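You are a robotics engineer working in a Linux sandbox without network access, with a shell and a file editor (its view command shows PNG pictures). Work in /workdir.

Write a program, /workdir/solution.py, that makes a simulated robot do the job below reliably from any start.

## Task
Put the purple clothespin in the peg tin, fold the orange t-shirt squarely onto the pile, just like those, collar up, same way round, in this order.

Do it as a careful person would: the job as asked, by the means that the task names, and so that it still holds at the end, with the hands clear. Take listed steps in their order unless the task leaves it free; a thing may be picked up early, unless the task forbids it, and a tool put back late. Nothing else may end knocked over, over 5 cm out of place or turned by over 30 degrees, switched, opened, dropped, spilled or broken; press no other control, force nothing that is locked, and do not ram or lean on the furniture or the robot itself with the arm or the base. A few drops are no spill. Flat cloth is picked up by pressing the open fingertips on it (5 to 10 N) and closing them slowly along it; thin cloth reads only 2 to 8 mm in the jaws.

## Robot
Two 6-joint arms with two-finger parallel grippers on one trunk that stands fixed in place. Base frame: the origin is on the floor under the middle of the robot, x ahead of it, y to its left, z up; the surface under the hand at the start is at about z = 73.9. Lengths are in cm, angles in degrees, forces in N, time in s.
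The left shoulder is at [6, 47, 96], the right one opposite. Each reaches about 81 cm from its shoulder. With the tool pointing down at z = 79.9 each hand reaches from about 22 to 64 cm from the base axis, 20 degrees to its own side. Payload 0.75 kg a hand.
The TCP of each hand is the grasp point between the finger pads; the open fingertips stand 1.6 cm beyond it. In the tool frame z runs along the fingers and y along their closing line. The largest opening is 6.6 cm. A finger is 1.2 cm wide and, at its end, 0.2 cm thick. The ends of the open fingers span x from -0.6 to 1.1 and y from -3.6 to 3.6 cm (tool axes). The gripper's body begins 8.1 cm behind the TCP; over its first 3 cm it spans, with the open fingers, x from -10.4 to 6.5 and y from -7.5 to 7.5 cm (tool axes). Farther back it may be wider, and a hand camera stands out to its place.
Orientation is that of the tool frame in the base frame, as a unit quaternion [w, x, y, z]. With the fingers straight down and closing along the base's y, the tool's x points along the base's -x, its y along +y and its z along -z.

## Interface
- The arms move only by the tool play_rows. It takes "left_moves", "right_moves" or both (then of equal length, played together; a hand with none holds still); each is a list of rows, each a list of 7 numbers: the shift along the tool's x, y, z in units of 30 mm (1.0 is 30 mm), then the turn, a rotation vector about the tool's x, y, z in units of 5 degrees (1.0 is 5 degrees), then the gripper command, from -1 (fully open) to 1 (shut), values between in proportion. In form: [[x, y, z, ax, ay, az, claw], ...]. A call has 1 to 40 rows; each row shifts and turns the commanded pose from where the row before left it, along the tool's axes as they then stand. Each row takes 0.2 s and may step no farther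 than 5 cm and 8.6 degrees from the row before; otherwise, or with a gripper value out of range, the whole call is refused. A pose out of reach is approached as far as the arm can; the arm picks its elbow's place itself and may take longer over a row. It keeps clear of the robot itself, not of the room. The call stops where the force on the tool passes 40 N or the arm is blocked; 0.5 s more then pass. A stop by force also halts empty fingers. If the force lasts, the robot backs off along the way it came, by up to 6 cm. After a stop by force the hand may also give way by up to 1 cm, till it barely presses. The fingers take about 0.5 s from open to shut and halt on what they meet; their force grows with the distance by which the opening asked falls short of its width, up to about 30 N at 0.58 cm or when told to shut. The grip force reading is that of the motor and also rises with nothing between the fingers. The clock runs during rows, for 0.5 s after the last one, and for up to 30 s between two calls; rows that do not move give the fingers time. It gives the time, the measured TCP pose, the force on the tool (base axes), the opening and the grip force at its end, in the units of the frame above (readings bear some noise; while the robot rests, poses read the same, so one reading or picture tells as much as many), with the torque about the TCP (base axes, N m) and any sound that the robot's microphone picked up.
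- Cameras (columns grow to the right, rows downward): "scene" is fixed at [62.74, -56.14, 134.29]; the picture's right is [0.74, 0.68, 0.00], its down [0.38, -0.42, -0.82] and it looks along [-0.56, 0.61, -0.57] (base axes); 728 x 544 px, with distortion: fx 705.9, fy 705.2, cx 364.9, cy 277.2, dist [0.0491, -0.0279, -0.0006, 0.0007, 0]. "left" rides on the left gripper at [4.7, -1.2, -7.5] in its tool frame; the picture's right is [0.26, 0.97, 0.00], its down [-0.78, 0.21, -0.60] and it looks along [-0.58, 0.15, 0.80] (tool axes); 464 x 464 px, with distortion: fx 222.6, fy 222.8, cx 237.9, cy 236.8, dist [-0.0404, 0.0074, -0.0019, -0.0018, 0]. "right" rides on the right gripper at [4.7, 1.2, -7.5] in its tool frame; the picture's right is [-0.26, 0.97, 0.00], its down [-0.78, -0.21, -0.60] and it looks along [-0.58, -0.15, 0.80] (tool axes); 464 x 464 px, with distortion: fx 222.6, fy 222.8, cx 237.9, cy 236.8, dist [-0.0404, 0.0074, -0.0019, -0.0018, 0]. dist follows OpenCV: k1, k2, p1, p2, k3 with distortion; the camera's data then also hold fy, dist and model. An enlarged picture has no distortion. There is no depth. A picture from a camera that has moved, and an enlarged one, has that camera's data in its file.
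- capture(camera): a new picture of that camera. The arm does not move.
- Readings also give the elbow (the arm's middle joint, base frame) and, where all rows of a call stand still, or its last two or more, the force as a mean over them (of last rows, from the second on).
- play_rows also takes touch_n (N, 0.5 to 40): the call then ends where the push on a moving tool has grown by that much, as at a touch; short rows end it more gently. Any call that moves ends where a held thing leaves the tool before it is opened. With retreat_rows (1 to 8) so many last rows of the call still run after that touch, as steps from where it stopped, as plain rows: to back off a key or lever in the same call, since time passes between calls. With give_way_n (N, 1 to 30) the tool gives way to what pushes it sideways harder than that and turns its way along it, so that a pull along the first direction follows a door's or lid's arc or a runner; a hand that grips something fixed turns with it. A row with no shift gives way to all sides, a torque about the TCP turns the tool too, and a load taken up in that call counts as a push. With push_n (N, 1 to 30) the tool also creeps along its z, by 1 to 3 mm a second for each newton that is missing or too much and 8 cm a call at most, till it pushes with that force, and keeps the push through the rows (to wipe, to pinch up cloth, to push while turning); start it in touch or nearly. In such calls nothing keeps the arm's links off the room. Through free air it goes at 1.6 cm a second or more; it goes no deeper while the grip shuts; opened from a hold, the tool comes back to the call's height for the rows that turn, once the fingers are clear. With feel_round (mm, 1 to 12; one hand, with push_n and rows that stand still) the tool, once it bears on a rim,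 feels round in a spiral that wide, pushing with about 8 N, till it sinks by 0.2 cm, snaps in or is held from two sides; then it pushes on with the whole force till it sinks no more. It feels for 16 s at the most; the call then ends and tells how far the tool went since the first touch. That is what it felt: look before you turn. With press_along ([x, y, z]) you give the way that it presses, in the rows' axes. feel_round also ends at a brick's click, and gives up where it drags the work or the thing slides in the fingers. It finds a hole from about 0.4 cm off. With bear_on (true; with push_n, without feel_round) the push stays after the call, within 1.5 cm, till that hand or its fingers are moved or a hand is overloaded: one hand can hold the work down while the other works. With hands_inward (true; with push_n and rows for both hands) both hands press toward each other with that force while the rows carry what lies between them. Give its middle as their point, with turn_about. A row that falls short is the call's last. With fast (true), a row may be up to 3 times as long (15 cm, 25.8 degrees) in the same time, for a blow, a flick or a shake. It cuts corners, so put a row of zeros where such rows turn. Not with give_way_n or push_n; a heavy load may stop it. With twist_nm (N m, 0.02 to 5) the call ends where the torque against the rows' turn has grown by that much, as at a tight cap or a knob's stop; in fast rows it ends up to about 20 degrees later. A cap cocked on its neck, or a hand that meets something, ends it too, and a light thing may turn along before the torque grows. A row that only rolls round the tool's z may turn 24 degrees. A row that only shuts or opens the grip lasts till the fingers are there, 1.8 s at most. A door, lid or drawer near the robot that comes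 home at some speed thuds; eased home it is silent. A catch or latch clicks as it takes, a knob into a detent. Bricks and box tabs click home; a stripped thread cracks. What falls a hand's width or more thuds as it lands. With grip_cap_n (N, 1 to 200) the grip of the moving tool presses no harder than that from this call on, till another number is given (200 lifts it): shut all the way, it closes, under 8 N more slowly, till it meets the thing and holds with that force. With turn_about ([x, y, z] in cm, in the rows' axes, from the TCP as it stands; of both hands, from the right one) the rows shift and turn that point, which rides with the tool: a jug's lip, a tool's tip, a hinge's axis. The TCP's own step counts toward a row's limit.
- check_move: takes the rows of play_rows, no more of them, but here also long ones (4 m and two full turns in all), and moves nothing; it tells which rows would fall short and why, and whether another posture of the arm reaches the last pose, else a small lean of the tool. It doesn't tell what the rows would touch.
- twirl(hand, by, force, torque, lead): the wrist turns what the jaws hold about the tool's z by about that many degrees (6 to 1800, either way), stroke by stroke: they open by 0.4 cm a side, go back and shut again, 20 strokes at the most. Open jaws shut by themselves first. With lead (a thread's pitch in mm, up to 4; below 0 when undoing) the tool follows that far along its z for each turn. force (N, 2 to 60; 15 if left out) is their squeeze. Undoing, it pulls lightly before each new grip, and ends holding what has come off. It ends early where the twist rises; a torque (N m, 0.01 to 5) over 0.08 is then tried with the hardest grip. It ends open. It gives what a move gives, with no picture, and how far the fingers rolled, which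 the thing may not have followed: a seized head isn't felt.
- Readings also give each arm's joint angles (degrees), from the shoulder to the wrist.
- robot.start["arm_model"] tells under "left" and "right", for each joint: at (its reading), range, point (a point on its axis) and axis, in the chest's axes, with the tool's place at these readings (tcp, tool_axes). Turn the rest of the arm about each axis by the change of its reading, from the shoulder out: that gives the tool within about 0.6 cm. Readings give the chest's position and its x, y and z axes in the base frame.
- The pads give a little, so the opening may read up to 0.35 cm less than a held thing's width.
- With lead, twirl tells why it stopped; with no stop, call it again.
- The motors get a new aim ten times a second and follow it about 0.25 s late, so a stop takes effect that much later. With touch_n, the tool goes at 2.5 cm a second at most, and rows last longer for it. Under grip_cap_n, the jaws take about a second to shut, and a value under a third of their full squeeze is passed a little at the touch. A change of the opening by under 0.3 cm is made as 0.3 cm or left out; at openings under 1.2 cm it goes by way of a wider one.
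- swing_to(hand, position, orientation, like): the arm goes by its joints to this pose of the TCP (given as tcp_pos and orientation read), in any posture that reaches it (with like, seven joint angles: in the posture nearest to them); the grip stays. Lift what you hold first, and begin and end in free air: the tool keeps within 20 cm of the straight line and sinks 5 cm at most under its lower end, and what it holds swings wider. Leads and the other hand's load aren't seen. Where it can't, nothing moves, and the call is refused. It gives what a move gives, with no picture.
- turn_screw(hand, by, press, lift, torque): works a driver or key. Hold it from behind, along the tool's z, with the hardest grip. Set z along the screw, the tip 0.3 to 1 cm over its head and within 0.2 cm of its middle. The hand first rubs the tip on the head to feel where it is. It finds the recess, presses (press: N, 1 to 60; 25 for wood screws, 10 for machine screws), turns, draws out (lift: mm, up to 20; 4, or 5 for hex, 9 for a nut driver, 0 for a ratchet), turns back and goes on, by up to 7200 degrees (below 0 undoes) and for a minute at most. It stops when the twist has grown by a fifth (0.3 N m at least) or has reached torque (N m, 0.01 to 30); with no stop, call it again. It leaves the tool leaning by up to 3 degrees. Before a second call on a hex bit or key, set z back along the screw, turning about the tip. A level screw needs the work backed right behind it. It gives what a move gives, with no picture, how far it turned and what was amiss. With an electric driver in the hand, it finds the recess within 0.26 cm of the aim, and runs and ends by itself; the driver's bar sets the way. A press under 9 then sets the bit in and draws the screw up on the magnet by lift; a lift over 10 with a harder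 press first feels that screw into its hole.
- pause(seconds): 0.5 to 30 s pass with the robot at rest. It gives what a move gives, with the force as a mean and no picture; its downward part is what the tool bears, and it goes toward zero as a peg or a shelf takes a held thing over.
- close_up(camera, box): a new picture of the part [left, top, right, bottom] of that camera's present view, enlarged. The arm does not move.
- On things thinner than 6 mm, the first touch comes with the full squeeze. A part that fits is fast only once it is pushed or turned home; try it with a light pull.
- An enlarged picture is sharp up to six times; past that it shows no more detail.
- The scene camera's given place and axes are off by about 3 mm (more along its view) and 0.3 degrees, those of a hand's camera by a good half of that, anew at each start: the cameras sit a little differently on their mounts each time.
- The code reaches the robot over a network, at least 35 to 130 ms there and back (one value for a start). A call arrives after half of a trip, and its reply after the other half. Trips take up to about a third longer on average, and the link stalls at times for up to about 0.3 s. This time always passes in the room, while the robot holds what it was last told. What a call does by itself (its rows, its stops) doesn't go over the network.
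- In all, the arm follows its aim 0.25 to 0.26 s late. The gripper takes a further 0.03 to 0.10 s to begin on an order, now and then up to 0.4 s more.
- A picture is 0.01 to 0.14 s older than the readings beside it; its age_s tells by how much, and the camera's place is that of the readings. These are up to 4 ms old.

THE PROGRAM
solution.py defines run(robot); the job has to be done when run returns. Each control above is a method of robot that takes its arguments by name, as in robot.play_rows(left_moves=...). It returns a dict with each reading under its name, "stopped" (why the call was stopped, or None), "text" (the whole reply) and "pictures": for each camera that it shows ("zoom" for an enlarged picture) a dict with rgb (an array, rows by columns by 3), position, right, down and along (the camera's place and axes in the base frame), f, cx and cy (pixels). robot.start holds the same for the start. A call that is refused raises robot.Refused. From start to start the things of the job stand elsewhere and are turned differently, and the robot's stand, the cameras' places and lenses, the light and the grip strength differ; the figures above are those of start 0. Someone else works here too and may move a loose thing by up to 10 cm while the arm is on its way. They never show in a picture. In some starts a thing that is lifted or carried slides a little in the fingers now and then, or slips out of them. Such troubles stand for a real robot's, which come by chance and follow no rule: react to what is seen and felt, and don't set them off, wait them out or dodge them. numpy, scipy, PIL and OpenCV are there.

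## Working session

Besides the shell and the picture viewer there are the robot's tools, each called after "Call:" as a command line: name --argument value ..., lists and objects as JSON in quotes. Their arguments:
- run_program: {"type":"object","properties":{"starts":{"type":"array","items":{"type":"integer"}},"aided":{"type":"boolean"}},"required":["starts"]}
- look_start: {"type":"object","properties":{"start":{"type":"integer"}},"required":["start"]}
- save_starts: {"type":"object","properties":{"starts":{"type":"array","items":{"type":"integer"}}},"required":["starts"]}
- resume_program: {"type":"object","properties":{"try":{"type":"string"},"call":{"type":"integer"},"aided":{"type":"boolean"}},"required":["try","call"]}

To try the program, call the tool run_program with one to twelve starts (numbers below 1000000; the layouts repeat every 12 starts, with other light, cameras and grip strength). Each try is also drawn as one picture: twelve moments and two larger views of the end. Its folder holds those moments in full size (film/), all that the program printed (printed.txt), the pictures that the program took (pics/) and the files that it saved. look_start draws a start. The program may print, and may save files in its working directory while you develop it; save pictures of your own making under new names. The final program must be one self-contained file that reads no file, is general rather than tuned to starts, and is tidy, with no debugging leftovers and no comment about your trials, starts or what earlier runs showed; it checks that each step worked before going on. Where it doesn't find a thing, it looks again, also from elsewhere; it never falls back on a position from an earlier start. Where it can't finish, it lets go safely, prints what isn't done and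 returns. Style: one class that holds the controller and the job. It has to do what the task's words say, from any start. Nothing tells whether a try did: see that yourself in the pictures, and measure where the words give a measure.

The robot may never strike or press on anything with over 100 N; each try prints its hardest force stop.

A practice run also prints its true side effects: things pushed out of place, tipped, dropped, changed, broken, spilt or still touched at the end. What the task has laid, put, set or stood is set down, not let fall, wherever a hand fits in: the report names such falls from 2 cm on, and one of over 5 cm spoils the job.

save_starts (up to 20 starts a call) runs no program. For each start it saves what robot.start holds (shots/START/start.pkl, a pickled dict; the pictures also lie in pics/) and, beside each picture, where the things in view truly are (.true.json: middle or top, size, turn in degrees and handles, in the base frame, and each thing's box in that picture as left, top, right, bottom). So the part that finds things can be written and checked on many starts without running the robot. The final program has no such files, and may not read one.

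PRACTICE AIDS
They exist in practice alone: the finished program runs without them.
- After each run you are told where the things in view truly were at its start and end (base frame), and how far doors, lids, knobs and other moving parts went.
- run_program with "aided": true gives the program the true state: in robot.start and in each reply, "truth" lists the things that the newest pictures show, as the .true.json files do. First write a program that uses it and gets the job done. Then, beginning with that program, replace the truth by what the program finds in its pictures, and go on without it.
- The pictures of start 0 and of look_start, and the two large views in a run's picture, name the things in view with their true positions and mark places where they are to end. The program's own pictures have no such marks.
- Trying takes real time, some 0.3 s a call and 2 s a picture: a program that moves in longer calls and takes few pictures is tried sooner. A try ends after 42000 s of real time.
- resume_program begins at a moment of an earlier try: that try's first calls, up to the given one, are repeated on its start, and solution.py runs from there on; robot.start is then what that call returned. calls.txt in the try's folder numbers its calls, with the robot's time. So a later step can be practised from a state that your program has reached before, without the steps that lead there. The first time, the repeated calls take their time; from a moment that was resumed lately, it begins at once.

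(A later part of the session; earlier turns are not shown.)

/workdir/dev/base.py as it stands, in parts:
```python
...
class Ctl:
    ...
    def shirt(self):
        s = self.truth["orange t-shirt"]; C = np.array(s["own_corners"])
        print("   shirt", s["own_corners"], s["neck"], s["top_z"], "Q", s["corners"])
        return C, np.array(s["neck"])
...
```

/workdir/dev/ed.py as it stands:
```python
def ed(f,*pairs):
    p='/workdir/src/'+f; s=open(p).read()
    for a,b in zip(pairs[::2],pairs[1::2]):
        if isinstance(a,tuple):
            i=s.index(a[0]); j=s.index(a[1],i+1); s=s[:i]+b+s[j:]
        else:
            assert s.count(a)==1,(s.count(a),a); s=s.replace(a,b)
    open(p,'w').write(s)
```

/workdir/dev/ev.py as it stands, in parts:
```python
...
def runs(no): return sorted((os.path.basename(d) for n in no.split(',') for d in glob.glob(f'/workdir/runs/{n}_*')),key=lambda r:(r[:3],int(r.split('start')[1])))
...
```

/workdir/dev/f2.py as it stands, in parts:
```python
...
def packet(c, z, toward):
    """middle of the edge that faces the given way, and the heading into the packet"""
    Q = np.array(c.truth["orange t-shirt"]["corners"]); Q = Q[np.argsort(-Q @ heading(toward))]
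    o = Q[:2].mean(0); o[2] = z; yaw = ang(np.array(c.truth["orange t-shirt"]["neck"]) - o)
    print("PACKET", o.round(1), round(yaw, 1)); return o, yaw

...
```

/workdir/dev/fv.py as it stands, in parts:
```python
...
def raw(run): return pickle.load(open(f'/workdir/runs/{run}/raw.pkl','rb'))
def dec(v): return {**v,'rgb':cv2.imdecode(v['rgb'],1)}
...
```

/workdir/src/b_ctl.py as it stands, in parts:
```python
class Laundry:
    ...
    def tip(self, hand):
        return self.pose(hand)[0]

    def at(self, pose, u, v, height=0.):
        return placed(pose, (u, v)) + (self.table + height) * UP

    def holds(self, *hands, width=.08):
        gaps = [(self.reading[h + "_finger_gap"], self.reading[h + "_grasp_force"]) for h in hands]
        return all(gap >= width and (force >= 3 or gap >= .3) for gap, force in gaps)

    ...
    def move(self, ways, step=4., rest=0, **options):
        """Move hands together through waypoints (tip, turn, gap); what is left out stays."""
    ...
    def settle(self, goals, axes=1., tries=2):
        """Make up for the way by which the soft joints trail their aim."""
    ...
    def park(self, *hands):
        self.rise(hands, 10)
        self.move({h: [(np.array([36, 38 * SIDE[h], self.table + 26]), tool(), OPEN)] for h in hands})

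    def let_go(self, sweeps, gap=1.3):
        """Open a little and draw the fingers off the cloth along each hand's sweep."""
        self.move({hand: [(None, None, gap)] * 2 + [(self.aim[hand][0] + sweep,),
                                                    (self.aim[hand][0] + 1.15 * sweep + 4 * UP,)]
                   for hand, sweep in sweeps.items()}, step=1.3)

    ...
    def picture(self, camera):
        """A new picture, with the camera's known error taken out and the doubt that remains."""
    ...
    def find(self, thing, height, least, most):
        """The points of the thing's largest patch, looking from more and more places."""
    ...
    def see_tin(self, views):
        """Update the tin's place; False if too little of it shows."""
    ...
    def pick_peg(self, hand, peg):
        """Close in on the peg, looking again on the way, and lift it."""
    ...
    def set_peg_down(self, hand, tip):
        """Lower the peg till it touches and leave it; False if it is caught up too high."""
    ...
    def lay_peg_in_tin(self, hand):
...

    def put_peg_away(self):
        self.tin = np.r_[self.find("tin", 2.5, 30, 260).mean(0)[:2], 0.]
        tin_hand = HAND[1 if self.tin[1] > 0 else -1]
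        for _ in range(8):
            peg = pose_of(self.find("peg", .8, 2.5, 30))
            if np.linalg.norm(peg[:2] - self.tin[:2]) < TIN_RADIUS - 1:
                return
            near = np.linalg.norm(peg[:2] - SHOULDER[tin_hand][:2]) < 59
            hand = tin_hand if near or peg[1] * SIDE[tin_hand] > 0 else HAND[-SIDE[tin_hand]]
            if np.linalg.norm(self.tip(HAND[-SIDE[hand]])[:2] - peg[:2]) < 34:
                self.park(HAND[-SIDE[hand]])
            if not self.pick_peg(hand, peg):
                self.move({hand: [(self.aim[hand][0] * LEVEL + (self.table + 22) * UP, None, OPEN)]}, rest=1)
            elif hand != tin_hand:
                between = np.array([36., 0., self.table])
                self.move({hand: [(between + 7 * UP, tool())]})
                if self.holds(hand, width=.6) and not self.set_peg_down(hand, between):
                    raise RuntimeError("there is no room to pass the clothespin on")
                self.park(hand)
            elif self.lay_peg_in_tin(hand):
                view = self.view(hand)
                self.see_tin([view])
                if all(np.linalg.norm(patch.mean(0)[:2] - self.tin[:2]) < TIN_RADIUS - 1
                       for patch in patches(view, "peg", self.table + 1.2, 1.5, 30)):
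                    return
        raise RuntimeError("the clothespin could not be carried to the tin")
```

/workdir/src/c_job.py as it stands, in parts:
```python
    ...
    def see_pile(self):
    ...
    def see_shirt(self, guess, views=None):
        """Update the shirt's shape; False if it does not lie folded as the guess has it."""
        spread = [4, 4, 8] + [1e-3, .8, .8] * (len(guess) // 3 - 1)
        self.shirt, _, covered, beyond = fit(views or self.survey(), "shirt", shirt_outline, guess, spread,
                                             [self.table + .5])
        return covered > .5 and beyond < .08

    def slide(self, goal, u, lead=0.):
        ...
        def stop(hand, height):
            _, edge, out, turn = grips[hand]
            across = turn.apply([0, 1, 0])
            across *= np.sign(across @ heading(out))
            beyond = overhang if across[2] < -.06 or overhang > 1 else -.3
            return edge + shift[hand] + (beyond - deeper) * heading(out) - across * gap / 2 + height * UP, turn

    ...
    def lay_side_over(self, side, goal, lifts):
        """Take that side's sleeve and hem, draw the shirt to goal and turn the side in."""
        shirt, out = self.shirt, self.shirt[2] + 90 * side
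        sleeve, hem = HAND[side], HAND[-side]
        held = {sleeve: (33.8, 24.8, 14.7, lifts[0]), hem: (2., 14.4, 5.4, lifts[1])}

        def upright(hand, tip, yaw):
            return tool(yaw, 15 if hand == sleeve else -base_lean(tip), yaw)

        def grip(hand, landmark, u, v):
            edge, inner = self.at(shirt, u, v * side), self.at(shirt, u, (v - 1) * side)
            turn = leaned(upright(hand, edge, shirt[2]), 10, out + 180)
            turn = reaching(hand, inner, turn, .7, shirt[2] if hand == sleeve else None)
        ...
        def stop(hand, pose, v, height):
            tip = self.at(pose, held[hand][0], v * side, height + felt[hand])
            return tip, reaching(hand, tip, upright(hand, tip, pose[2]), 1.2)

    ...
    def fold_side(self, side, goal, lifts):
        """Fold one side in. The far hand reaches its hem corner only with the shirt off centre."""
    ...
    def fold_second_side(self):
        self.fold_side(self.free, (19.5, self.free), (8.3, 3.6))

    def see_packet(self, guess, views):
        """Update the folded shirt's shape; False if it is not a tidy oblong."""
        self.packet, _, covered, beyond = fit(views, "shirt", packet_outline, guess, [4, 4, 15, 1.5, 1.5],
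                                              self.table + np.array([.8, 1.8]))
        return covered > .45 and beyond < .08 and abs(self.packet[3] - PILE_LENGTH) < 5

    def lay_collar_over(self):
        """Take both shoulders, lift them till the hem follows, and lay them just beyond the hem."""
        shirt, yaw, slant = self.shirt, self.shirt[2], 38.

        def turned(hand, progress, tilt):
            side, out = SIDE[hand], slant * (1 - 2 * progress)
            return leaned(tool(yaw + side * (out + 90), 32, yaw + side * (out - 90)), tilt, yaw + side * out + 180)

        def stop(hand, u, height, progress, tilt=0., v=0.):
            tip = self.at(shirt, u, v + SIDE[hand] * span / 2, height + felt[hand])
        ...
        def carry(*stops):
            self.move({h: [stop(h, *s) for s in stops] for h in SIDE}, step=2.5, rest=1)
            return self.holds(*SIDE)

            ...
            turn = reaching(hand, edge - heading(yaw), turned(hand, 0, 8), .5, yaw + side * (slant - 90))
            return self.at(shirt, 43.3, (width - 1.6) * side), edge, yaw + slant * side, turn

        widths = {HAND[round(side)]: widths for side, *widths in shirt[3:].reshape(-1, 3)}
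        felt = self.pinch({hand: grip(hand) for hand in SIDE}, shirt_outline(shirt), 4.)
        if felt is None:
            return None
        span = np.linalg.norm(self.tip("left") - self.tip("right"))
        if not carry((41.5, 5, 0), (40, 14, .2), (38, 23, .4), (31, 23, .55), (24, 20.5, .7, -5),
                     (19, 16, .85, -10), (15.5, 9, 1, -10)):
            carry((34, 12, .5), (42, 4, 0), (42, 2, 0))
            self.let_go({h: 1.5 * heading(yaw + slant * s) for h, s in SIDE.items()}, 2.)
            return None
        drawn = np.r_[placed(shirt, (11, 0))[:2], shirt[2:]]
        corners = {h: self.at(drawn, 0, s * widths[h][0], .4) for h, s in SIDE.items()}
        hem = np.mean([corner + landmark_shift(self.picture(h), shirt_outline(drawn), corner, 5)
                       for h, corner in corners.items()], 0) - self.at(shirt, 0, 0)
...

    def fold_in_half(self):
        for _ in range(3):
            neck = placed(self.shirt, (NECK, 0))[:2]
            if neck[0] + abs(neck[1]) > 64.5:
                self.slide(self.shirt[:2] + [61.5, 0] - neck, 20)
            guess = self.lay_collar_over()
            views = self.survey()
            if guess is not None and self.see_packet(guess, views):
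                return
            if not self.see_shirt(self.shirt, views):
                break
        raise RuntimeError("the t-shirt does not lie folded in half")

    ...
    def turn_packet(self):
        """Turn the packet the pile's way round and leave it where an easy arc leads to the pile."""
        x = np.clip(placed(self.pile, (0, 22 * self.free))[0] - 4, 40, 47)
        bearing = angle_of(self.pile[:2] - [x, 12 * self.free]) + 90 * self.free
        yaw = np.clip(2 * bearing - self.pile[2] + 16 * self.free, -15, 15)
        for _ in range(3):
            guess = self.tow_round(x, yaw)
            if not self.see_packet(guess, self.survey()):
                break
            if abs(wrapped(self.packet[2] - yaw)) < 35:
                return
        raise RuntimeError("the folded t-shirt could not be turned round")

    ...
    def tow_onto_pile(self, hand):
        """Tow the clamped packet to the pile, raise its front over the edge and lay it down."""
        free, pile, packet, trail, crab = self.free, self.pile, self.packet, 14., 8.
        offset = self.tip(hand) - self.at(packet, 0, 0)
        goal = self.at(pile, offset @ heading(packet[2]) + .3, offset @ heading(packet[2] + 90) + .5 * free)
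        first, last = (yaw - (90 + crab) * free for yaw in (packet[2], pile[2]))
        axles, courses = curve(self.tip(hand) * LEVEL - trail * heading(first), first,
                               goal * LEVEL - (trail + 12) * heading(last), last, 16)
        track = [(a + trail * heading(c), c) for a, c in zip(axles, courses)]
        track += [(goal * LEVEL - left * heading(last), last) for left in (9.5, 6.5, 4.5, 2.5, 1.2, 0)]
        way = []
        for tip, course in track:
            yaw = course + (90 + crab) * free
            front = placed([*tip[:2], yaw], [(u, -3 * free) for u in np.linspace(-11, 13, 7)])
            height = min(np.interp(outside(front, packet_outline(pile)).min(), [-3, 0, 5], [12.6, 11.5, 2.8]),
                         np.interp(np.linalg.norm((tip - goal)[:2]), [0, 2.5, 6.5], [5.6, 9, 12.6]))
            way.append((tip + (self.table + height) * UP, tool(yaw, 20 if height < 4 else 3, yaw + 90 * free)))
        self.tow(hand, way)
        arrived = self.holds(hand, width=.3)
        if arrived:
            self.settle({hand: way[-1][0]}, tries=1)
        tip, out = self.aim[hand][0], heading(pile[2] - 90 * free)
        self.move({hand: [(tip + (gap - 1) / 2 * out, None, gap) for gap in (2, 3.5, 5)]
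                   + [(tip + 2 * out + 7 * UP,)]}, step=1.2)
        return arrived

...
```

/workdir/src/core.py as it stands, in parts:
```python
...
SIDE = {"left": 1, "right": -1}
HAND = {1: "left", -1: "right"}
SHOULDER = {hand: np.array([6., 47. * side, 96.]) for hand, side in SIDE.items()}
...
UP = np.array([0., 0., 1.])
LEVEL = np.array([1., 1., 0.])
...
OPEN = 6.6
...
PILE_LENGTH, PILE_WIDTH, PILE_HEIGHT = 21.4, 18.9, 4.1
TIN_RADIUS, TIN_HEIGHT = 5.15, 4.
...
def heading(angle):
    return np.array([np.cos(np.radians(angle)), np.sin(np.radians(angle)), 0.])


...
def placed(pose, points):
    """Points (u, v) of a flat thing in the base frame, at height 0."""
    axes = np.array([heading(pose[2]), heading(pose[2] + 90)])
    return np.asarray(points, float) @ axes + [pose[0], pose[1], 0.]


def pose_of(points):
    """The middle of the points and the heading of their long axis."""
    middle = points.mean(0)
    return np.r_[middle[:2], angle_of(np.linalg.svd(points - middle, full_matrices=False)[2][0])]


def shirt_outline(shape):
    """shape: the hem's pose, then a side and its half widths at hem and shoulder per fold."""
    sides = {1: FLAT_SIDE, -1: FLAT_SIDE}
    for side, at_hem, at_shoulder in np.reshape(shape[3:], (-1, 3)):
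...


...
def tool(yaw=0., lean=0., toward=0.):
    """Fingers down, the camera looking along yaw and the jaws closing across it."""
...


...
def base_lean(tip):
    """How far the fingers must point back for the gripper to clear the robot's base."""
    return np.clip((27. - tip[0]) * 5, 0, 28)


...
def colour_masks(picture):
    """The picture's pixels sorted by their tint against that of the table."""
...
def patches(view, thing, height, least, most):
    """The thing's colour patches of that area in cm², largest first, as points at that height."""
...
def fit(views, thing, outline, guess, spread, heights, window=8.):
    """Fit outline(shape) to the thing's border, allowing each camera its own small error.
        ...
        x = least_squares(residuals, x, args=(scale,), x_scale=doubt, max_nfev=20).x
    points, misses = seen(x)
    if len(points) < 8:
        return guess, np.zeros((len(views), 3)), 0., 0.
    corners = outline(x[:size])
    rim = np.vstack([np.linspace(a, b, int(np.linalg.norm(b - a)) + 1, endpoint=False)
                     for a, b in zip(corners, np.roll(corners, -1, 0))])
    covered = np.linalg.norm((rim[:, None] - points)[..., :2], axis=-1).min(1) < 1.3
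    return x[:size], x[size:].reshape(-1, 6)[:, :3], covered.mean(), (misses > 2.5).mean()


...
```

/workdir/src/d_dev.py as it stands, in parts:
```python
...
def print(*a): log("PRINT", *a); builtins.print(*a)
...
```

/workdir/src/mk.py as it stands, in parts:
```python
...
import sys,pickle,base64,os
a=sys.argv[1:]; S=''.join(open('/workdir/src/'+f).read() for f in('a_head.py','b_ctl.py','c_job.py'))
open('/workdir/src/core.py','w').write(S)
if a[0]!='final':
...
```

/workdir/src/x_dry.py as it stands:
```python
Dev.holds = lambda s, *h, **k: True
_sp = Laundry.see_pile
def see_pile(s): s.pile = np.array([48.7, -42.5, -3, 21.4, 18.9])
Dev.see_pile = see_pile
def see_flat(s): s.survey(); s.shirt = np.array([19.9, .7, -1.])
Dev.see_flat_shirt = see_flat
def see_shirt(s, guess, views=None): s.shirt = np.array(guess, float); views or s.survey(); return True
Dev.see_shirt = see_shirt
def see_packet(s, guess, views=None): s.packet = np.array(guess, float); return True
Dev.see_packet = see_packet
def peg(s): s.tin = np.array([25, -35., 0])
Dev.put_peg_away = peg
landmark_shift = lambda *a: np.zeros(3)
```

View /workdir/pics/b.png

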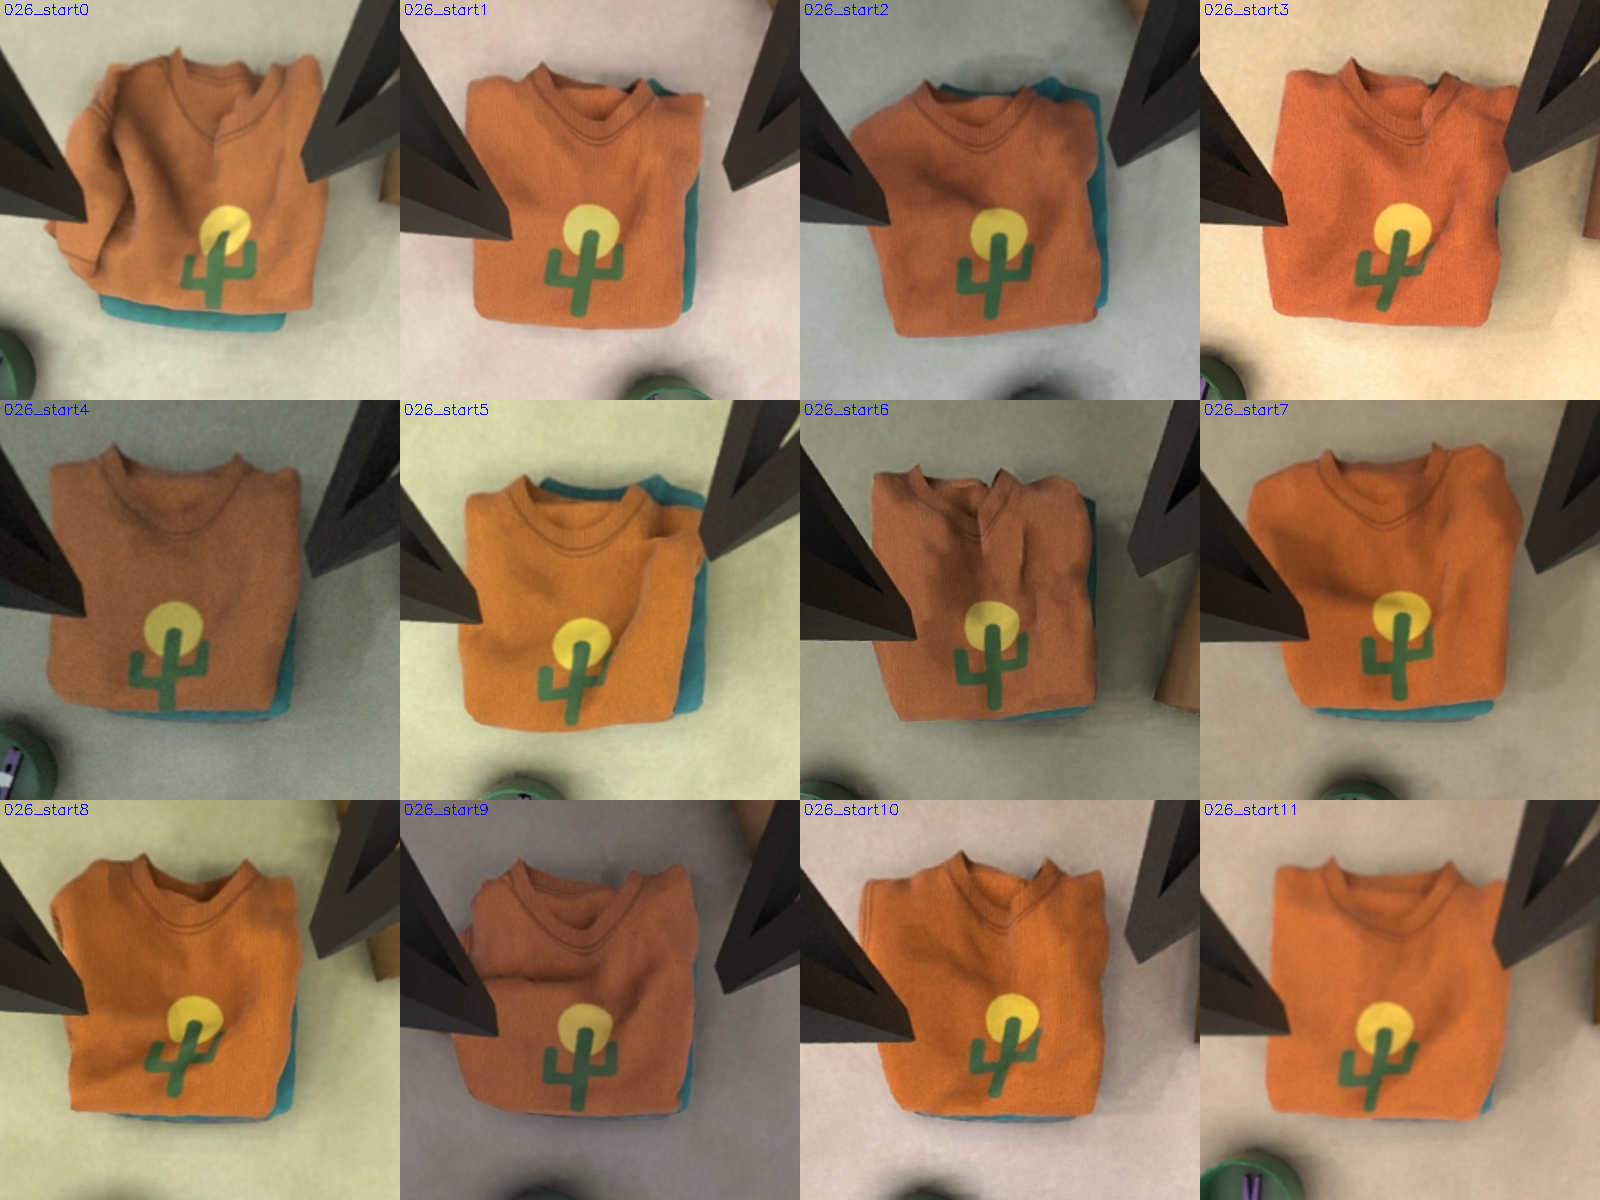

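View /workdir/pics/a.png

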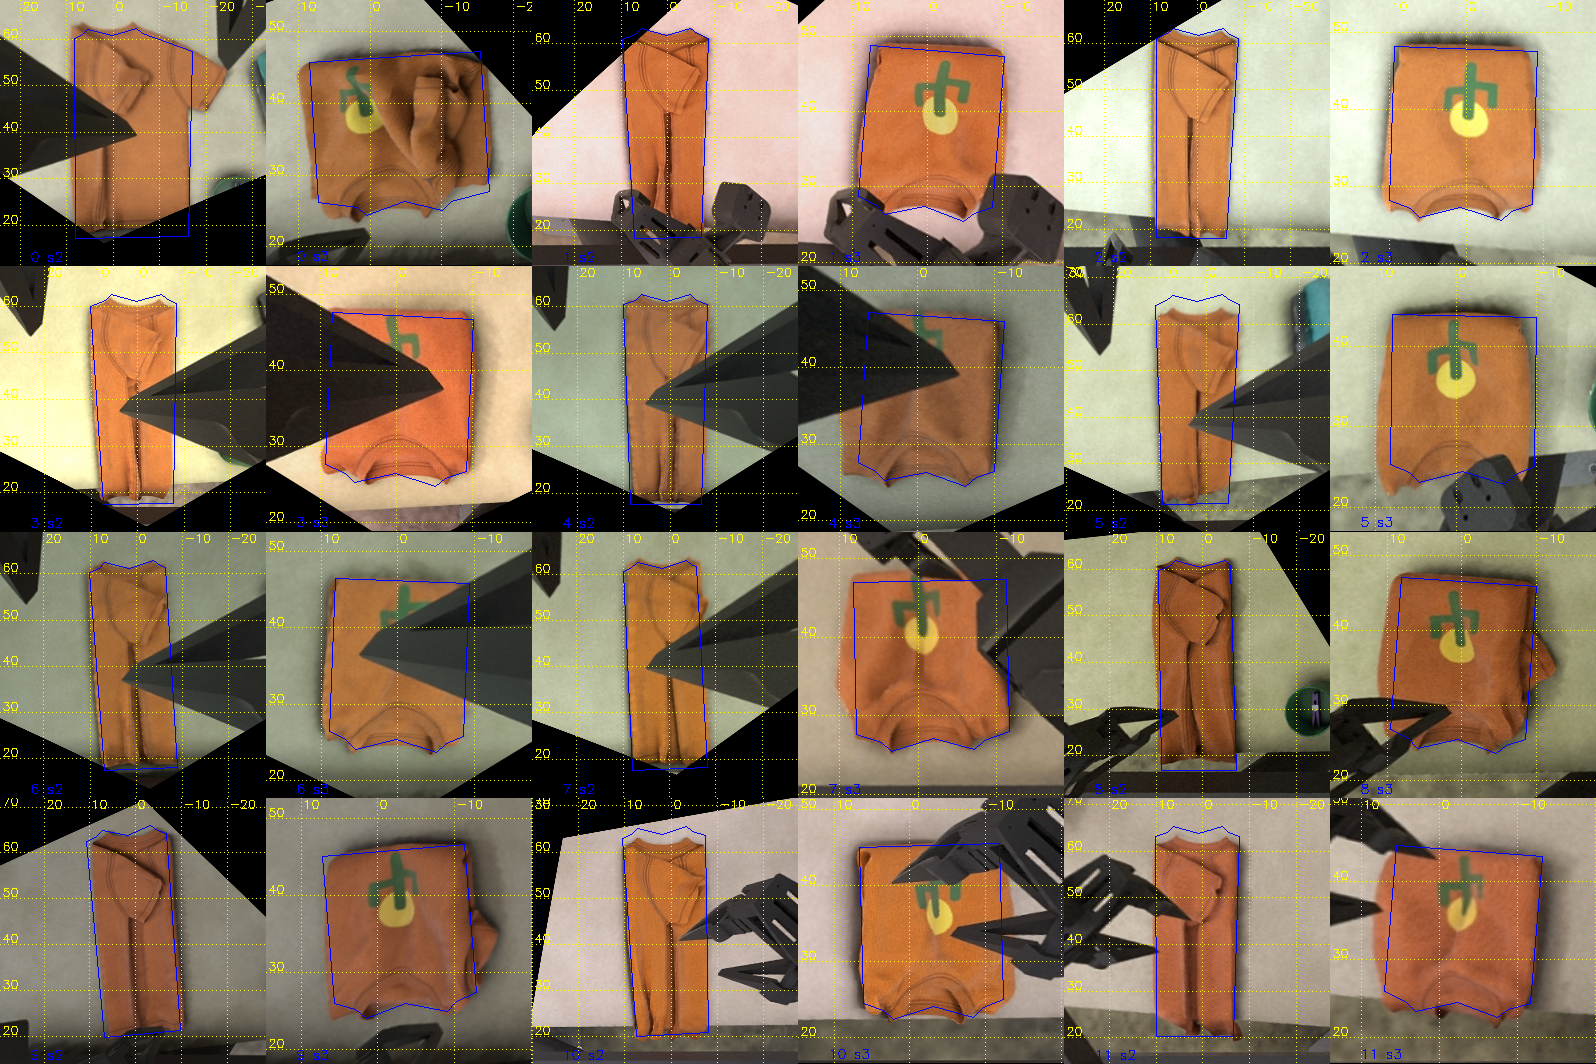

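```bash
cd /workdir/dev && cat > x14.py <<'E'
from ev import *
import inspect
src=inspect.getsource(core.fit).replace("(misses > 2.5).mean()","((misses > 2.5).mean(),(misses < -2.5).mean(),(abs(misses)>1.5).mean())")
exec(src,core.__dict__)
from multiprocessing import Pool
def one(r):
    o=r[4:]
    for k,f in raw(r):
        if k=='fit' and f['thing']=='shirt':
            V=[dec(v) for v in f['views']]; V=[{**v,**core.colour_masks(v)} for v in V]
            x=core.fit(V,'shirt',getattr(core,f['outline']),f['guess'],*f['args'])
            o+=f" |{len(f['guess'])} {x[2]*100:.0f} "+'/'.join(f'{a*100:.0f}' for a in x[3])
    return o
print('\n'.join(Pool(4).map(one,runs('026'))))
E
nproc; time python3 x14.py; cd ..; for s in 1 5 7; do grep -h "STAGE\|TRUE orange" runs/026_start$s/log.txt | sed 's/.*neck/neck/; s/ Q.*//' | awk '/STAGE/{print prev; print $1,$2,$7} {prev=$0} END{print prev}' | tr '\n' ' '; echo; done; grep -h "TRUE \(purple\|peg\|folded\)" runs/026_start10/log.txt | head -40
```

```text
2
start0 |3 94 0/0/0 |3 93 0/2/2 |3 99 0/2/2 |6 88 1/1/2 |9 70 4/0/6 |5 97 0/0/5 |5 100 0/2/5 |5 81 0/0/7
start1 |3 98 0/0/0 |3 98 0/0/0 |3 99 0/1/1 |6 100 0/0/0 |9 93 0/0/1 |5 99 0/0/0 |5 100 0/0/0 |5 85 0/0/4
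start2 |3 100 0/1/1 |3 100 0/1/1 |3 100 0/0/0 |6 100 0/2/2 |9 98 0/2/2 |5 100 0/1/1 |5 100 0/1/2 |5 90 0/0/1
start3 |3 100 0/0/0 |3 100 0/0/0 |3 100 0/0/0 |6 100 0/0/0 |9 98 0/0/3 |5 100 0/0/0 |5 100 0/0/0 |5 91 0/0/0
start4 |3 97 0/2/2 |3 96 0/2/2 |3 99 0/4/5 |6 100 0/2/2 |9 100 0/9/10 |5 100 0/8/10 |5 99 0/13/15 |5 91 0/0/0
start5 |3 100 0/0/0 |3 100 0/0/0 |3 100 0/0/1 |6 99 0/0/6 |9 96 0/2/9 |9 74 0/10/13 |5 100 0/1/2 |5 96 0/0/0 |5 91 0/0/0
start6 |3 100 0/3/4 |3 100 0/4/4 |3 100 0/3/4 |6 100 0/6/7 |9 88 0/7/9 |5 100 0/10/11 |5 98 0/12/13 |5 90 0/0/2
start7 |3 85 0/2/2 |3 85 0/2/2 |3 99 0/2/2 |6 100 0/2/2 |9 81 0/5/5 |5 90 0/6/9 |5 91 0/4/11 |5 83 0/0/5
start8 |3 99 0/3/3 |3 99 0/2/2 |3 94 0/3/4 |6 100 0/2/2 |9 86 0/4/10 |5 96 4/4/14 |5 92 1/1/8 |5 89 0/0/1
start9 |3 87 0/1/2 |3 87 0/3/3 |3 96 0/2/3 |6 100 0/5/5 |9 100 0/6/6 |9 81 0/7/8 |5 96 0/6/12 |5 95 0/2/9 |5 91 0/0/3
start10 |3 98 0/1/1 |3 99 0/2/2 |3 100 0/2/3 |6 100 0/2/2 |9 100 0/3/7 |9 80 1/13/17 |5 96 0/2/2 |5 99 0/0/1 |5 84 0/0/5
start11 |3 100 0/0/0 |3 100 0/0/0 |3 100 0/1/2 |6 100 0/0/0 |9 93 0/11/18 |9 77 1/12/17 |5 100 0/0/0 |5 94 0/0/1 |5 89 0/0/0
 STAGE 0 73.9 neck [67.0, -12.5, 74.0] top 74.5 STAGE 1 74.11 neck [65.8, -9.2, 74.0] top 76.0 STAGE 2 74.11 neck [61.4, -0.2, 74.0] top 76.8 STAGE 3 74.11 neck [26.1, -0.6, 74.0] top 77.7 STAGE 4 74.11 neck [54.2, 12.6, 74.0] top 77.5 STAGE 5 74.11 neck [58.9, -54.4, 78.5] top 81.9 STAGE 6 74.11 STAGE 6 check_pile call 211 table 74.11 squint [ 2.9 -3. 0.3] [-2.4 1.4 -1.4] w=2693 
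 STAGE 0 73.9 neck [69.4, 10.2, 74.0] top 74.5 STAGE 1 74.07 neck [65.6, -6.1, 74.0] top 77.0 STAGE 2 74.07 neck [61.7, 1.4, 74.0] top 76.8 STAGE 3 74.07 neck [22.8, -0.5, 73.9] top 78.5 STAGE 4 74.07 neck [52.1, 15.1, 74.1] top 78.6 STAGE 5 74.07 neck [64.4, -25.9, 78.3] top 84.2 STAGE 6 74.07 STAGE 6 check_pile call 225 table 74.07 squint [-2.6 -1.3 0.9] [ 0.4 -1.7 1.1] w=2688 
 STAGE 0 73.9 neck [63.2, 0.2, 73.2] top 73.8 STAGE 1 73.48 neck [67.5, -9.6, 73.2] top 75.1 STAGE 2 73.48 neck [62.6, 1.9, 73.2] top 76.2 STAGE 3 73.48 neck [26.6, -1.0, 73.2] top 77.3 STAGE 4 73.48 neck [52.0, 6.2, 73.2] top 77.5 STAGE 5 73.48 neck [59.9, -41.5, 77.3] top 82.1 STAGE 6 73.48 neck [59.9, -41.5, 77.3] top 82.1 
TRUE purple clothespin [29.5, 20.2, 74.3] 17.0
TRUE peg tin [32.9, -38.8, 75.8] -73.0
TRUE folded child t-shirt [57.8, -42.6, 77.0] -80.0
TRUE folded child t-shirt [57.8, -41.7, 74.8] -83.0
TRUE purple clothespin [29.5, 20.2, 74.4] 17.0
TRUE purple clothespin [29.0, 20.8, 81.6] 17.0
TRUE purple clothespin [36.5, 1.3, 80.8] -1.0
TRUE purple clothespin [36.8, 0.7, 76.6] -1.0
TRUE purple clothespin [36.9, 0.7, 75.1] -1.0
TRUE purple clothespin [36.9, 0.6, 74.6] -1.0
TRUE purple clothespin [36.8, 0.9, 74.7] -2.0
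TRUE purple clothespin [36.8, 1.0, 74.7] -2.0
TRUE purple clothespin [36.7, 1.0, 74.7] -2.0
TRUE purple clothespin [36.6, 1.2, 74.7] -3.0
TRUE purple clothespin [36.6, 1.2, 74.8] -1.0
TRUE purple clothespin [36.5, 1.3, 82.2] -1.0
TRUE purple clothespin [36.7, 1.0, 81.7] -1.0
TRUE purple clothespin [36.9, 0.7, 77.4] -1.0
TRUE purple clothespin [36.3, 1.2, 76.4] -2.0
TRUE purple clothespin [36.4, 0.9, 75.9] -2.0
TRUE purple clothespin [36.4, 1.0, 74.9] -2.0
TRUE purple clothespin [36.4, 0.9, 74.5] -2.0
TRUE purple clothespin [36.4, 1.5, 74.7] -8.0
TRUE purple clothespin [36.3, 1.7, 74.7] -8.0
TRUE purple clothespin [36.4, 1.8, 74.7] -8.0
TRUE purple clothespin [36.3, 1.8, 74.7] -8.0
TRUE purple clothespin [36.3, 1.7, 74.7] -7.0
TRUE purple clothespin [36.3, 1.6, 74.7] -7.0
TRUE purple clothespin [36.2, 1.5, 74.7] -6.0
TRUE purple clothespin [36.2, 0.9, 74.7] -5.0
TRUE purple clothespin [36.3, 0.9, 82.1] -6.0
TRUE purple clothespin [33.4, -39.1, 84.8] 8.0
TRUE purple clothespin [33.6, -37.8, 81.3] 8.0
TRUE purple clothespin [33.1, -37.9, 81.0] 8.0
TRUE purple clothespin [33.1, -37.6, 76.8] 9.0
TRUE purple clothespin [33.1, -37.6, 75.9] 9.0
TRUE purple clothespin [33.1, -37.6, 75.4] 9.0
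TRUE purple clothespin [33.1, -37.5, 75.0] 9.0
TRUE purple clothespin [33.1, -37.5, 74.8] 9.0
TRUE purple clothespin [33.1, -37.5, 74.7] 9.0
real	0m38.093s
user	1m14.684s
sys	0m0.334s
```

```bash
cd /workdir/dev && cat > /tmp/e.py <<'E'
import sys; sys.path.insert(0,'/workdir/dev')
from ed import ed
ed('b_ctl.py',
("    def put_peg_away(self):","        raise RuntimeError(\"the clothespin could not be carried"),
'''    def pass_peg_on(self, hand):
        """Leave the peg where the other hand reaches it; gives its pose, or None if it was lost."""
        between = np.array([36., 0., self.table])
        self.move({hand: [(between + 7 * UP, tool())]})
        held = self.holds(hand, width=.6)
        if held and not self.set_peg_down(hand, between):
            raise RuntimeError("there is no room to pass the clothespin on")
        self.park(hand)
        return between * LEVEL if held else None

    def put_peg_away(self):
        self.tin = np.r_[self.find("tin", 2.5, 30, 260).mean(0)[:2], 0.]
        tin_hand, passed = HAND[1 if self.tin[1] > 0 else -1], None
        for _ in range(8):
            peg, passed = pose_of(self.find("peg", .8, 2.5, 30)) if passed is None else passed, None
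            if np.linalg.norm(peg[:2] - self.tin[:2]) < TIN_RADIUS - 1:
                return
            near = np.linalg.norm(peg[:2] - SHOULDER[tin_hand][:2]) < 59
            hand = tin_hand if near or peg[1] * SIDE[tin_hand] > 0 else HAND[-SIDE[tin_hand]]
            if self.tip(HAND[-SIDE[hand]])[1] * SIDE[hand] > -35:
                self.park(HAND[-SIDE[hand]])
            if not self.pick_peg(hand, peg):
                self.move({hand: [(self.aim[hand][0] * LEVEL + (self.table + 22) * UP, None, OPEN)]}, rest=1)
            elif hand != tin_hand:
                passed = self.pass_peg_on(hand)
            elif self.lay_peg_in_tin(hand):
                view = self.view(hand)
                self.see_tin([view])
                if all(np.linalg.norm(patch.mean(0)[:2] - self.tin[:2]) < TIN_RADIUS - 1
                       for patch in patches(view, "peg", self.table + 1.2, 1.5, 30)):
                    return
''')
ed('c_job.py',
'''                                             [self.table + .5])
        return covered > .5 and beyond < .08
''','''                                             [self.table + .5])
        return covered > .5 and beyond < .08 and np.all(abs(self.shirt[3:].reshape(-1, 3)[:, 1:] - 8.3) < 3.5)
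''',
"held = {sleeve: (33.8, 24.8, 14.7, lifts[0]), hem: (2., 14.4, 5.4, lifts[1])}",
"held = {sleeve: (33.6, 24.8, 14.4, lifts[0]), hem: (2.2, 14.4, 5.2, lifts[1])}",
"15 if hand == sleeve else -base_lean(tip), yaw)","15 if hand == sleeve else -.35 * base_lean(tip), yaw)",
"self.fold_side(self.free, (19.5, self.free), (8.3, 3.6))","self.fold_side(self.free, (20.5, 1.5 * self.free), (8.3, 3.6))",
'"""Take both shoulders, lift them till the hem follows, and lay them just beyond the hem."""',
'"""Take both shoulders, draw the hem clear of the robot, and roll them back low onto it."""',
("        if not carry((41.5, 5, 0)","    def fold_in_half"),
'''        drawn = np.r_[placed(shirt, (max(25.5 - shirt[0], 0), 0))[:2], shirt[2:]]
        u = np.linalg.norm(drawn - shirt)
        if not (carry((42, 4, 0), (u + 40.2, 8.5, 0))
                and carry((u + 37, 6.5, .2), (u + 25, 6, .55), (u + 13, 6, .85, -8), (u + 7, 6, 1, -10))):
            carry((u + 25, 6, .55), (u + 39, 5, 0), (u + 41, 2, 0))
            self.let_go({h: 1.5 * heading(yaw + slant * s) for h, s in SIDE.items()}, 2.)
            self.shirt = drawn
            return None
        corners = {h: self.at(drawn, 0, s * widths[h][0], .4) for h, s in SIDE.items()}
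        hem = np.mean([corner + landmark_shift(self.picture(h), shirt_outline(drawn), corner, 5)
                       for h, corner in corners.items()], 0) - self.at(shirt, 0, 0)
        u, v = hem @ heading(yaw) - .3, hem @ heading(yaw + 90)
        carry((u + 1.5, 4.5, 1, -15, v), (u, 2.2, 1, -18, v))
        self.settle({h: stop(h, u, 2.2, 1, -18, v)[0] for h in SIDE})
        self.let_go({h: 2.4 * heading(yaw + (190 - slant) * s) for h, s in SIDE.items()}, 1.6)
        return np.r_[placed(shirt, (u + 9, v))[:2], yaw + 180, PILE_LENGTH, 18.3]

''',
"if neck[0] + abs(neck[1]) > 64.5:","if neck[0] + abs(neck[1]) > 66.5:",
"        return covered > .45 and beyond < .08 and abs(self.packet[3] - PILE_LENGTH) < 5",
"        return covered > .45 and beyond < .08 and np.all(abs(self.packet[3:] - self.pile[3:]) < 4)",
"offset @ heading(packet[2]) + .3, offset @ heading(packet[2] + 90) + .5 * free)",
"offset @ heading(packet[2]) + .8, offset @ heading(packet[2] + 90) - .8 * free)",
'''easy arc leads to the pile."""
''','''easy arc leads to the pile."""
        self.see_pile()
''')
E
python3 /tmp/e.py && cd .. && X=x_dry.py python3 src/mk.py dev && python3 dev/fake.py 7 && grep -c . /tmp/log.txt && grep "carry\|PRINT" /tmp/log.txt | cut -c1-200; python3 src/mk.py dev
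```

```text
112
63 carry<lay_collar_over t=0.0 | l [65.8 9.6 84.3] d=[0.1 0.1 0.2] l=33 F=[0 0 0] g=0.3/0 | r [65.7 -6.6 84.3] d=[ 0. -0.1 0.2] l=38 F=[0 0 0] g=0.3/0
64 carry<lay_collar_over t=0.0 | l [32.6 9.6 81.8] d=[0.1 0.1 0.2] l=33 F=[0 0 0] g=0.3/0 | r [32.5 -6.6 81.8] d=[ 0. -0.1 0.2] l=33 F=[0 0 0] g=0.3/0
67 carry<lay_collar_over t=0.0 | l [25.3 9.6 78. ] d=[0.1 0.1 0.2] l=36 F=[0 0 0] g=0.3/0 | r [25.2 -6.6 78. ] d=[ 0. -0.1 0.2] l=36 F=[0 0 0] g=0.3/0
```

Call:
run_program --starts '[0,5,7,8,9,11]' --aided true

```text
start 0: the program ran to its end; ended at 242 s after 193 calls; force stops 0; side effects: none; picture: runs/030_start0/film.png
truly, at the start (base frame, cm): purple clothespin middle [25.2, 35.2, 74.3], turned -132.0 degrees; peg tin top [24.5, -24.8, 74.3], turned -178.0 degrees; orange t-shirt middle [44.4, 4.1, 74.1], its own corners (two of the hem, then the upper outer ends) [[22.8, -14.5, 74.0], [19.8, 18.6, 74.1], [53.5, 30.3, 74.1], [58.1, -19.9, 74.2]], the middle of its top edge [64.6, 6.0, 74.0], 100% lying open; peg tin middle [24.5, -24.8, 75.9], turned -88.0 degrees; clothespin jaw middle [24.6, 35.6, 74.3], turned to -0.0 degrees (shut 0.0, open 14.0); folded child t-shirt middle [48.1, -40.1, 77.0], turned -72.0 degrees; folded child t-shirt middle [47.9, -39.2, 74.9], turned -75.0 degrees
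truly, at the end (base frame, cm): purple clothespin middle [24.5, -25.5, 74.7], turned 175.0 degrees; peg tin top [24.5, -24.8, 74.3], turned -178.0 degrees; orange t-shirt middle [48.0, -40.2, 79.3], its own corners (two of the hem, then the upper outer ends) [[55.4, -33.0, 78.7], [58.2, -38.5, 78.8], [47.9, -35.2, 78.9], [53.6, -42.3, 79.9]], the middle of its top edge [57.7, -37.2, 78.7], 26% lying open; folded child t-shirt middle [48.1, -40.1, 77.0], turned -72.0 degrees; folded child t-shirt middle [47.9, -39.2, 74.9], turned -75.0 degrees; peg tin middle [24.5, -24.8, 75.9], turned -88.0 degrees; clothespin jaw middle [24.5, -24.7, 74.7], turned to -0.0 degrees (shut 0.0, open 14.0); rag carton middle [66.4, -64.2, 79.9], turned -80.0 degrees
truly, parts that move: clothespin jaw turns from 0 (shut) to 14 (open) degrees: -0 at the start, -0 to -0 on the way, -0 at the end

start 5: the program ran to its end; ended at 245 s after 202 calls; force stops 0; side effects: none; picture: runs/030_start5/film.png
truly, at the start (base frame, cm): purple clothespin middle [26.3, 36.7, 74.4], turned -52.0 degrees; peg tin top [33.4, -22.3, 74.3], turned -174.0 degrees; orange t-shirt middle [49.7, 8.4, 74.1], its own corners (two of the hem, then the upper outer ends) [[28.3, -10.5, 74.1], [25.0, 22.7, 74.1], [58.6, 34.6, 74.2], [63.6, -15.6, 74.2]], the middle of its top edge [69.8, 10.4, 74.0], 100% lying open; peg tin middle [33.4, -22.3, 75.9], turned -84.0 degrees; clothespin jaw middle [25.8, 36.1, 74.4], turned to -0.0 degrees (shut 0.0, open 14.0); folded child t-shirt middle [56.6, -28.0, 77.0], turned -86.0 degrees; folded child t-shirt middle [56.4, -27.9, 74.9], turned -89.0 degrees
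truly, at the end (base frame, cm): purple clothespin middle [33.4, -21.9, 74.8], turned 0.0 degrees; peg tin top [33.4, -22.3, 74.3], turned -174.0 degrees; orange t-shirt middle [56.1, -28.6, 79.3], its own corners (two of the hem, then the upper outer ends) [[67.0, -25.7, 79.0], [65.7, -33.1, 79.2], [55.2, -28.4, 79.2], [59.1, -34.3, 80.2]], the middle of its top edge [65.8, -29.4, 79.4], 26% lying open; folded child t-shirt middle [56.6, -28.0, 77.0], turned -86.0 degrees; folded child t-shirt middle [56.4, -27.9, 74.9], turned -89.0 degrees; peg tin middle [33.4, -22.3, 75.9], turned -84.0 degrees; clothespin jaw middle [33.4, -22.7, 74.8], turned to -0.0 degrees (shut 0.0, open 14.0); rag carton middle [76.1, -58.6, 79.9], turned -79.0 degrees
truly, parts that move: clothespin jaw turns from 0 (shut) to 14 (open) degrees: -0 at the start, -0 to -0 on the way, -0 at the end

start 7: the program ran to its end; ended at 241 s after 198 calls; force stops 0; side effects: none; picture: runs/030_start7/film.png
truly, at the start (base frame, cm): purple clothespin middle [34.4, 32.3, 73.5], turned 114.0 degrees; peg tin top [26.0, -37.4, 73.5], turned 167.0 degrees; orange t-shirt middle [43.0, 0.4, 73.3], its own corners (two of the hem, then the upper outer ends) [[19.7, -16.0, 73.2], [20.1, 17.3, 73.3], [54.8, 25.5, 73.3], [54.2, -25.0, 73.3]], the middle of its top edge [63.3, 0.2, 73.2], 100% lying open; peg tin middle [26.0, -37.4, 75.1], turned -103.0 degrees; folded child t-shirt middle [48.7, -42.5, 76.2], turned -93.0 degrees; folded child t-shirt middle [48.5, -42.4, 74.0], turned -95.0 degrees; clothespin jaw middle [35.1, 32.8, 73.5], turned to -0.0 degrees (shut 0.0, open 14.0)
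truly, at the end (base frame, cm): purple clothespin middle [25.5, -37.1, 73.9], turned -176.0 degrees; orange t-shirt middle [49.2, -42.4, 78.7], its own corners (two of the hem, then the upper outer ends) [[59.2, -38.0, 78.4], [57.3, -46.9, 77.5], [48.3, -40.4, 77.9], [53.0, -48.0, 80.5]], the middle of its top edge [59.3, -42.6, 77.8], 25% lying open; folded child t-shirt middle [48.7, -42.5, 76.2], turned -93.0 degrees; folded child t-shirt middle [48.5, -42.4, 74.0], turned -95.0 degrees; peg tin middle [26.0, -37.4, 75.1], turned -103.0 degrees; clothespin jaw middle [25.4, -36.3, 73.9], turned to -0.0 degrees (shut 0.0, open 14.0); rag carton middle [63.3, -71.3, 79.0], turned -85.0 degrees; mending carton middle [63.0, 56.7, 79.0], turned -95.0 degrees
truly, parts that move: clothespin jaw turns from 0 (shut) to 14 (open) degrees: -0 at the start, -0 to -0 on the way, -0 at the end

start 8: the program ran to its end; ended at 256 s after 199 calls; force stops 0; side effects: none; picture: runs/030_start8/film.png
truly, at the start (base frame, cm): purple clothespin middle [28.4, 46.8, 74.1], turned -62.0 degrees; peg tin top [30.3, -25.0, 74.0], turned 168.0 degrees; orange t-shirt middle [50.4, 11.2, 73.8], its own corners (two of the hem, then the upper outer ends) [[29.0, -7.8, 73.8], [25.6, 25.4, 73.8], [59.2, 37.5, 73.9], [64.4, -12.8, 73.9]], the middle of its top edge [70.5, 13.3, 73.8], 100% lying open; peg tin middle [30.3, -25.0, 75.6], turned -102.0 degrees; clothespin jaw middle [27.7, 46.4, 74.1], turned to -0.0 degrees (shut 0.0, open 14.0); folded child t-shirt middle [55.1, -36.7, 76.7], turned -98.0 degrees; folded child t-shirt middle [54.9, -36.9, 74.6], turned -100.0 degrees
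truly, at the end (base frame, cm): purple clothespin middle [30.0, -24.0, 74.5], turned 2.0 degrees; peg tin top [30.3, -25.0, 74.0], turned 168.0 degrees; orange t-shirt middle [55.0, -36.9, 79.2], its own corners (two of the hem, then the upper outer ends) [[65.3, -32.8, 78.8], [63.7, -38.4, 78.1], [59.6, -32.0, 78.7], [57.7, -43.0, 80.9]], the middle of its top edge [65.1, -37.4, 78.5], 24% lying open; folded child t-shirt middle [55.1, -36.7, 76.7], turned -98.0 degrees; folded child t-shirt middle [54.9, -36.9, 74.6], turned -100.0 degrees; peg tin middle [30.3, -25.0, 75.6], turned -102.0 degrees; clothespin jaw middle [30.1, -24.8, 74.5], turned to -0.0 degrees (shut 0.0, open 14.0); rag carton middle [66.7, -62.3, 79.6], turned -84.0 degrees; mending carton middle [64.0, 65.7, 79.6], turned -94.0 degrees
truly, parts that move: clothespin jaw turns from 0 (shut) to 14 (open) degrees: -0 at the start, -0 to 0.8 on the way, -0 at the end

start 9: the program ran to its end; ended at 259 s after 206 calls; force stops 0; side effects: none; picture: runs/030_start9/film.png
truly, at the start (base frame, cm): purple clothespin middle [38.7, 24.7, 74.5], turned -160.0 degrees; peg tin top [31.1, -35.1, 74.5], turned -177.0 degrees; orange t-shirt middle [43.0, -3.7, 74.3], its own corners (two of the hem, then the upper outer ends) [[21.6, -22.5, 74.2], [18.4, 10.6, 74.3], [52.0, 22.5, 74.3], [56.9, -27.7, 74.3]], the middle of its top edge [63.2, -1.8, 74.2], 100% lying open; peg tin middle [31.1, -35.1, 76.1], turned -87.0 degrees; clothespin jaw middle [38.3, 25.4, 74.5], turned to -0.0 degrees (shut 0.0, open 14.0); folded child t-shirt middle [54.0, -44.1, 77.2], turned -100.0 degrees; folded child t-shirt middle [53.8, -43.8, 75.0], turned -103.0 degrees
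truly, at the end (base frame, cm): purple clothespin middle [31.2, -35.1, 74.9], turned 176.0 degrees; peg tin top [31.1, -35.1, 74.5], turned -177.0 degrees; orange t-shirt middle [54.2, -43.7, 79.5], its own corners (two of the hem, then the upper outer ends) [[63.7, -41.5, 79.1], [61.9, -49.8, 78.7], [56.6, -41.2, 78.7], [57.0, -48.8, 80.4]], the middle of its top edge [63.8, -47.2, 78.4], 28% lying open; folded child t-shirt middle [54.0, -44.1, 77.2], turned -100.0 degrees; folded child t-shirt middle [53.8, -43.8, 75.0], turned -103.0 degrees; peg tin middle [31.1, -35.1, 76.1], turned -87.0 degrees; clothespin jaw middle [31.2, -34.3, 74.9], turned to -0.0 degrees (shut 0.0, open 14.0); mending carton middle [55.5, 57.1, 80.0], turned -89.0 degrees; rag carton middle [69.4, -70.1, 80.0], turned -79.0 degrees
truly, parts that move: clothespin jaw turns from 0 (shut) to 14 (open) degrees: -0 at the start, -0 to -0 on the way, -0 at the end

start 11: the program ran to its end; ended at 252 s after 202 calls; force stops 0; side effects: none; picture: runs/030_start11/film.png
truly, at the start (base frame, cm): purple clothespin middle [52.8, 24.0, 74.5], turned 88.0 degrees; peg tin top [33.3, -41.8, 74.4], turned 179.0 degrees; orange t-shirt middle [50.6, -12.0, 74.2], its own corners (two of the hem, then the upper outer ends) [[26.6, -27.5, 74.2], [28.3, 5.8, 74.2], [63.4, 12.6, 74.3], [60.7, -37.8, 74.3]], the middle of its top edge [70.8, -13.1, 74.2], 100% lying open; peg tin middle [33.3, -41.8, 76.0], turned -91.0 degrees; folded child t-shirt middle [54.3, -55.1, 77.1], turned -87.0 degrees; folded child t-shirt middle [54.3, -54.3, 75.0], turned -90.0 degrees; clothespin jaw middle [53.6, 24.1, 74.5], turned to -0.0 degrees (shut 0.0, open 14.0)
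truly, at the end (base frame, cm): purple clothespin middle [32.4, -41.6, 74.9], turned -178.0 degrees; peg tin top [33.0, -41.2, 74.4], turned 179.0 degrees; orange t-shirt middle [54.6, -56.1, 79.6], its own corners (two of the hem, then the upper outer ends) [[64.0, -53.4, 79.2], [63.5, -58.6, 80.1], [54.6, -53.0, 79.1], [58.2, -61.2, 81.5]], the middle of its top edge [65.2, -56.0, 78.4], 24% lying open; folded child t-shirt middle [54.3, -55.1, 77.1], turned -87.0 degrees; folded child t-shirt middle [54.3, -54.3, 75.0], turned -90.0 degrees; peg tin middle [33.0, -41.2, 76.0], turned -91.0 degrees; clothespin jaw middle [32.3, -40.8, 74.9], turned to -0.0 degrees (shut 0.0, open 14.0); rag carton middle [64.2, -83.2, 80.0], turned -90.0 degrees; mending carton middle [74.6, 44.4, 80.0], turned -100.0 degrees
truly, parts that move: clothespin jaw turns from 0 (shut) to 14 (open) degrees: -0 at the start, -0 to -0 on the way, -0 at the end
```

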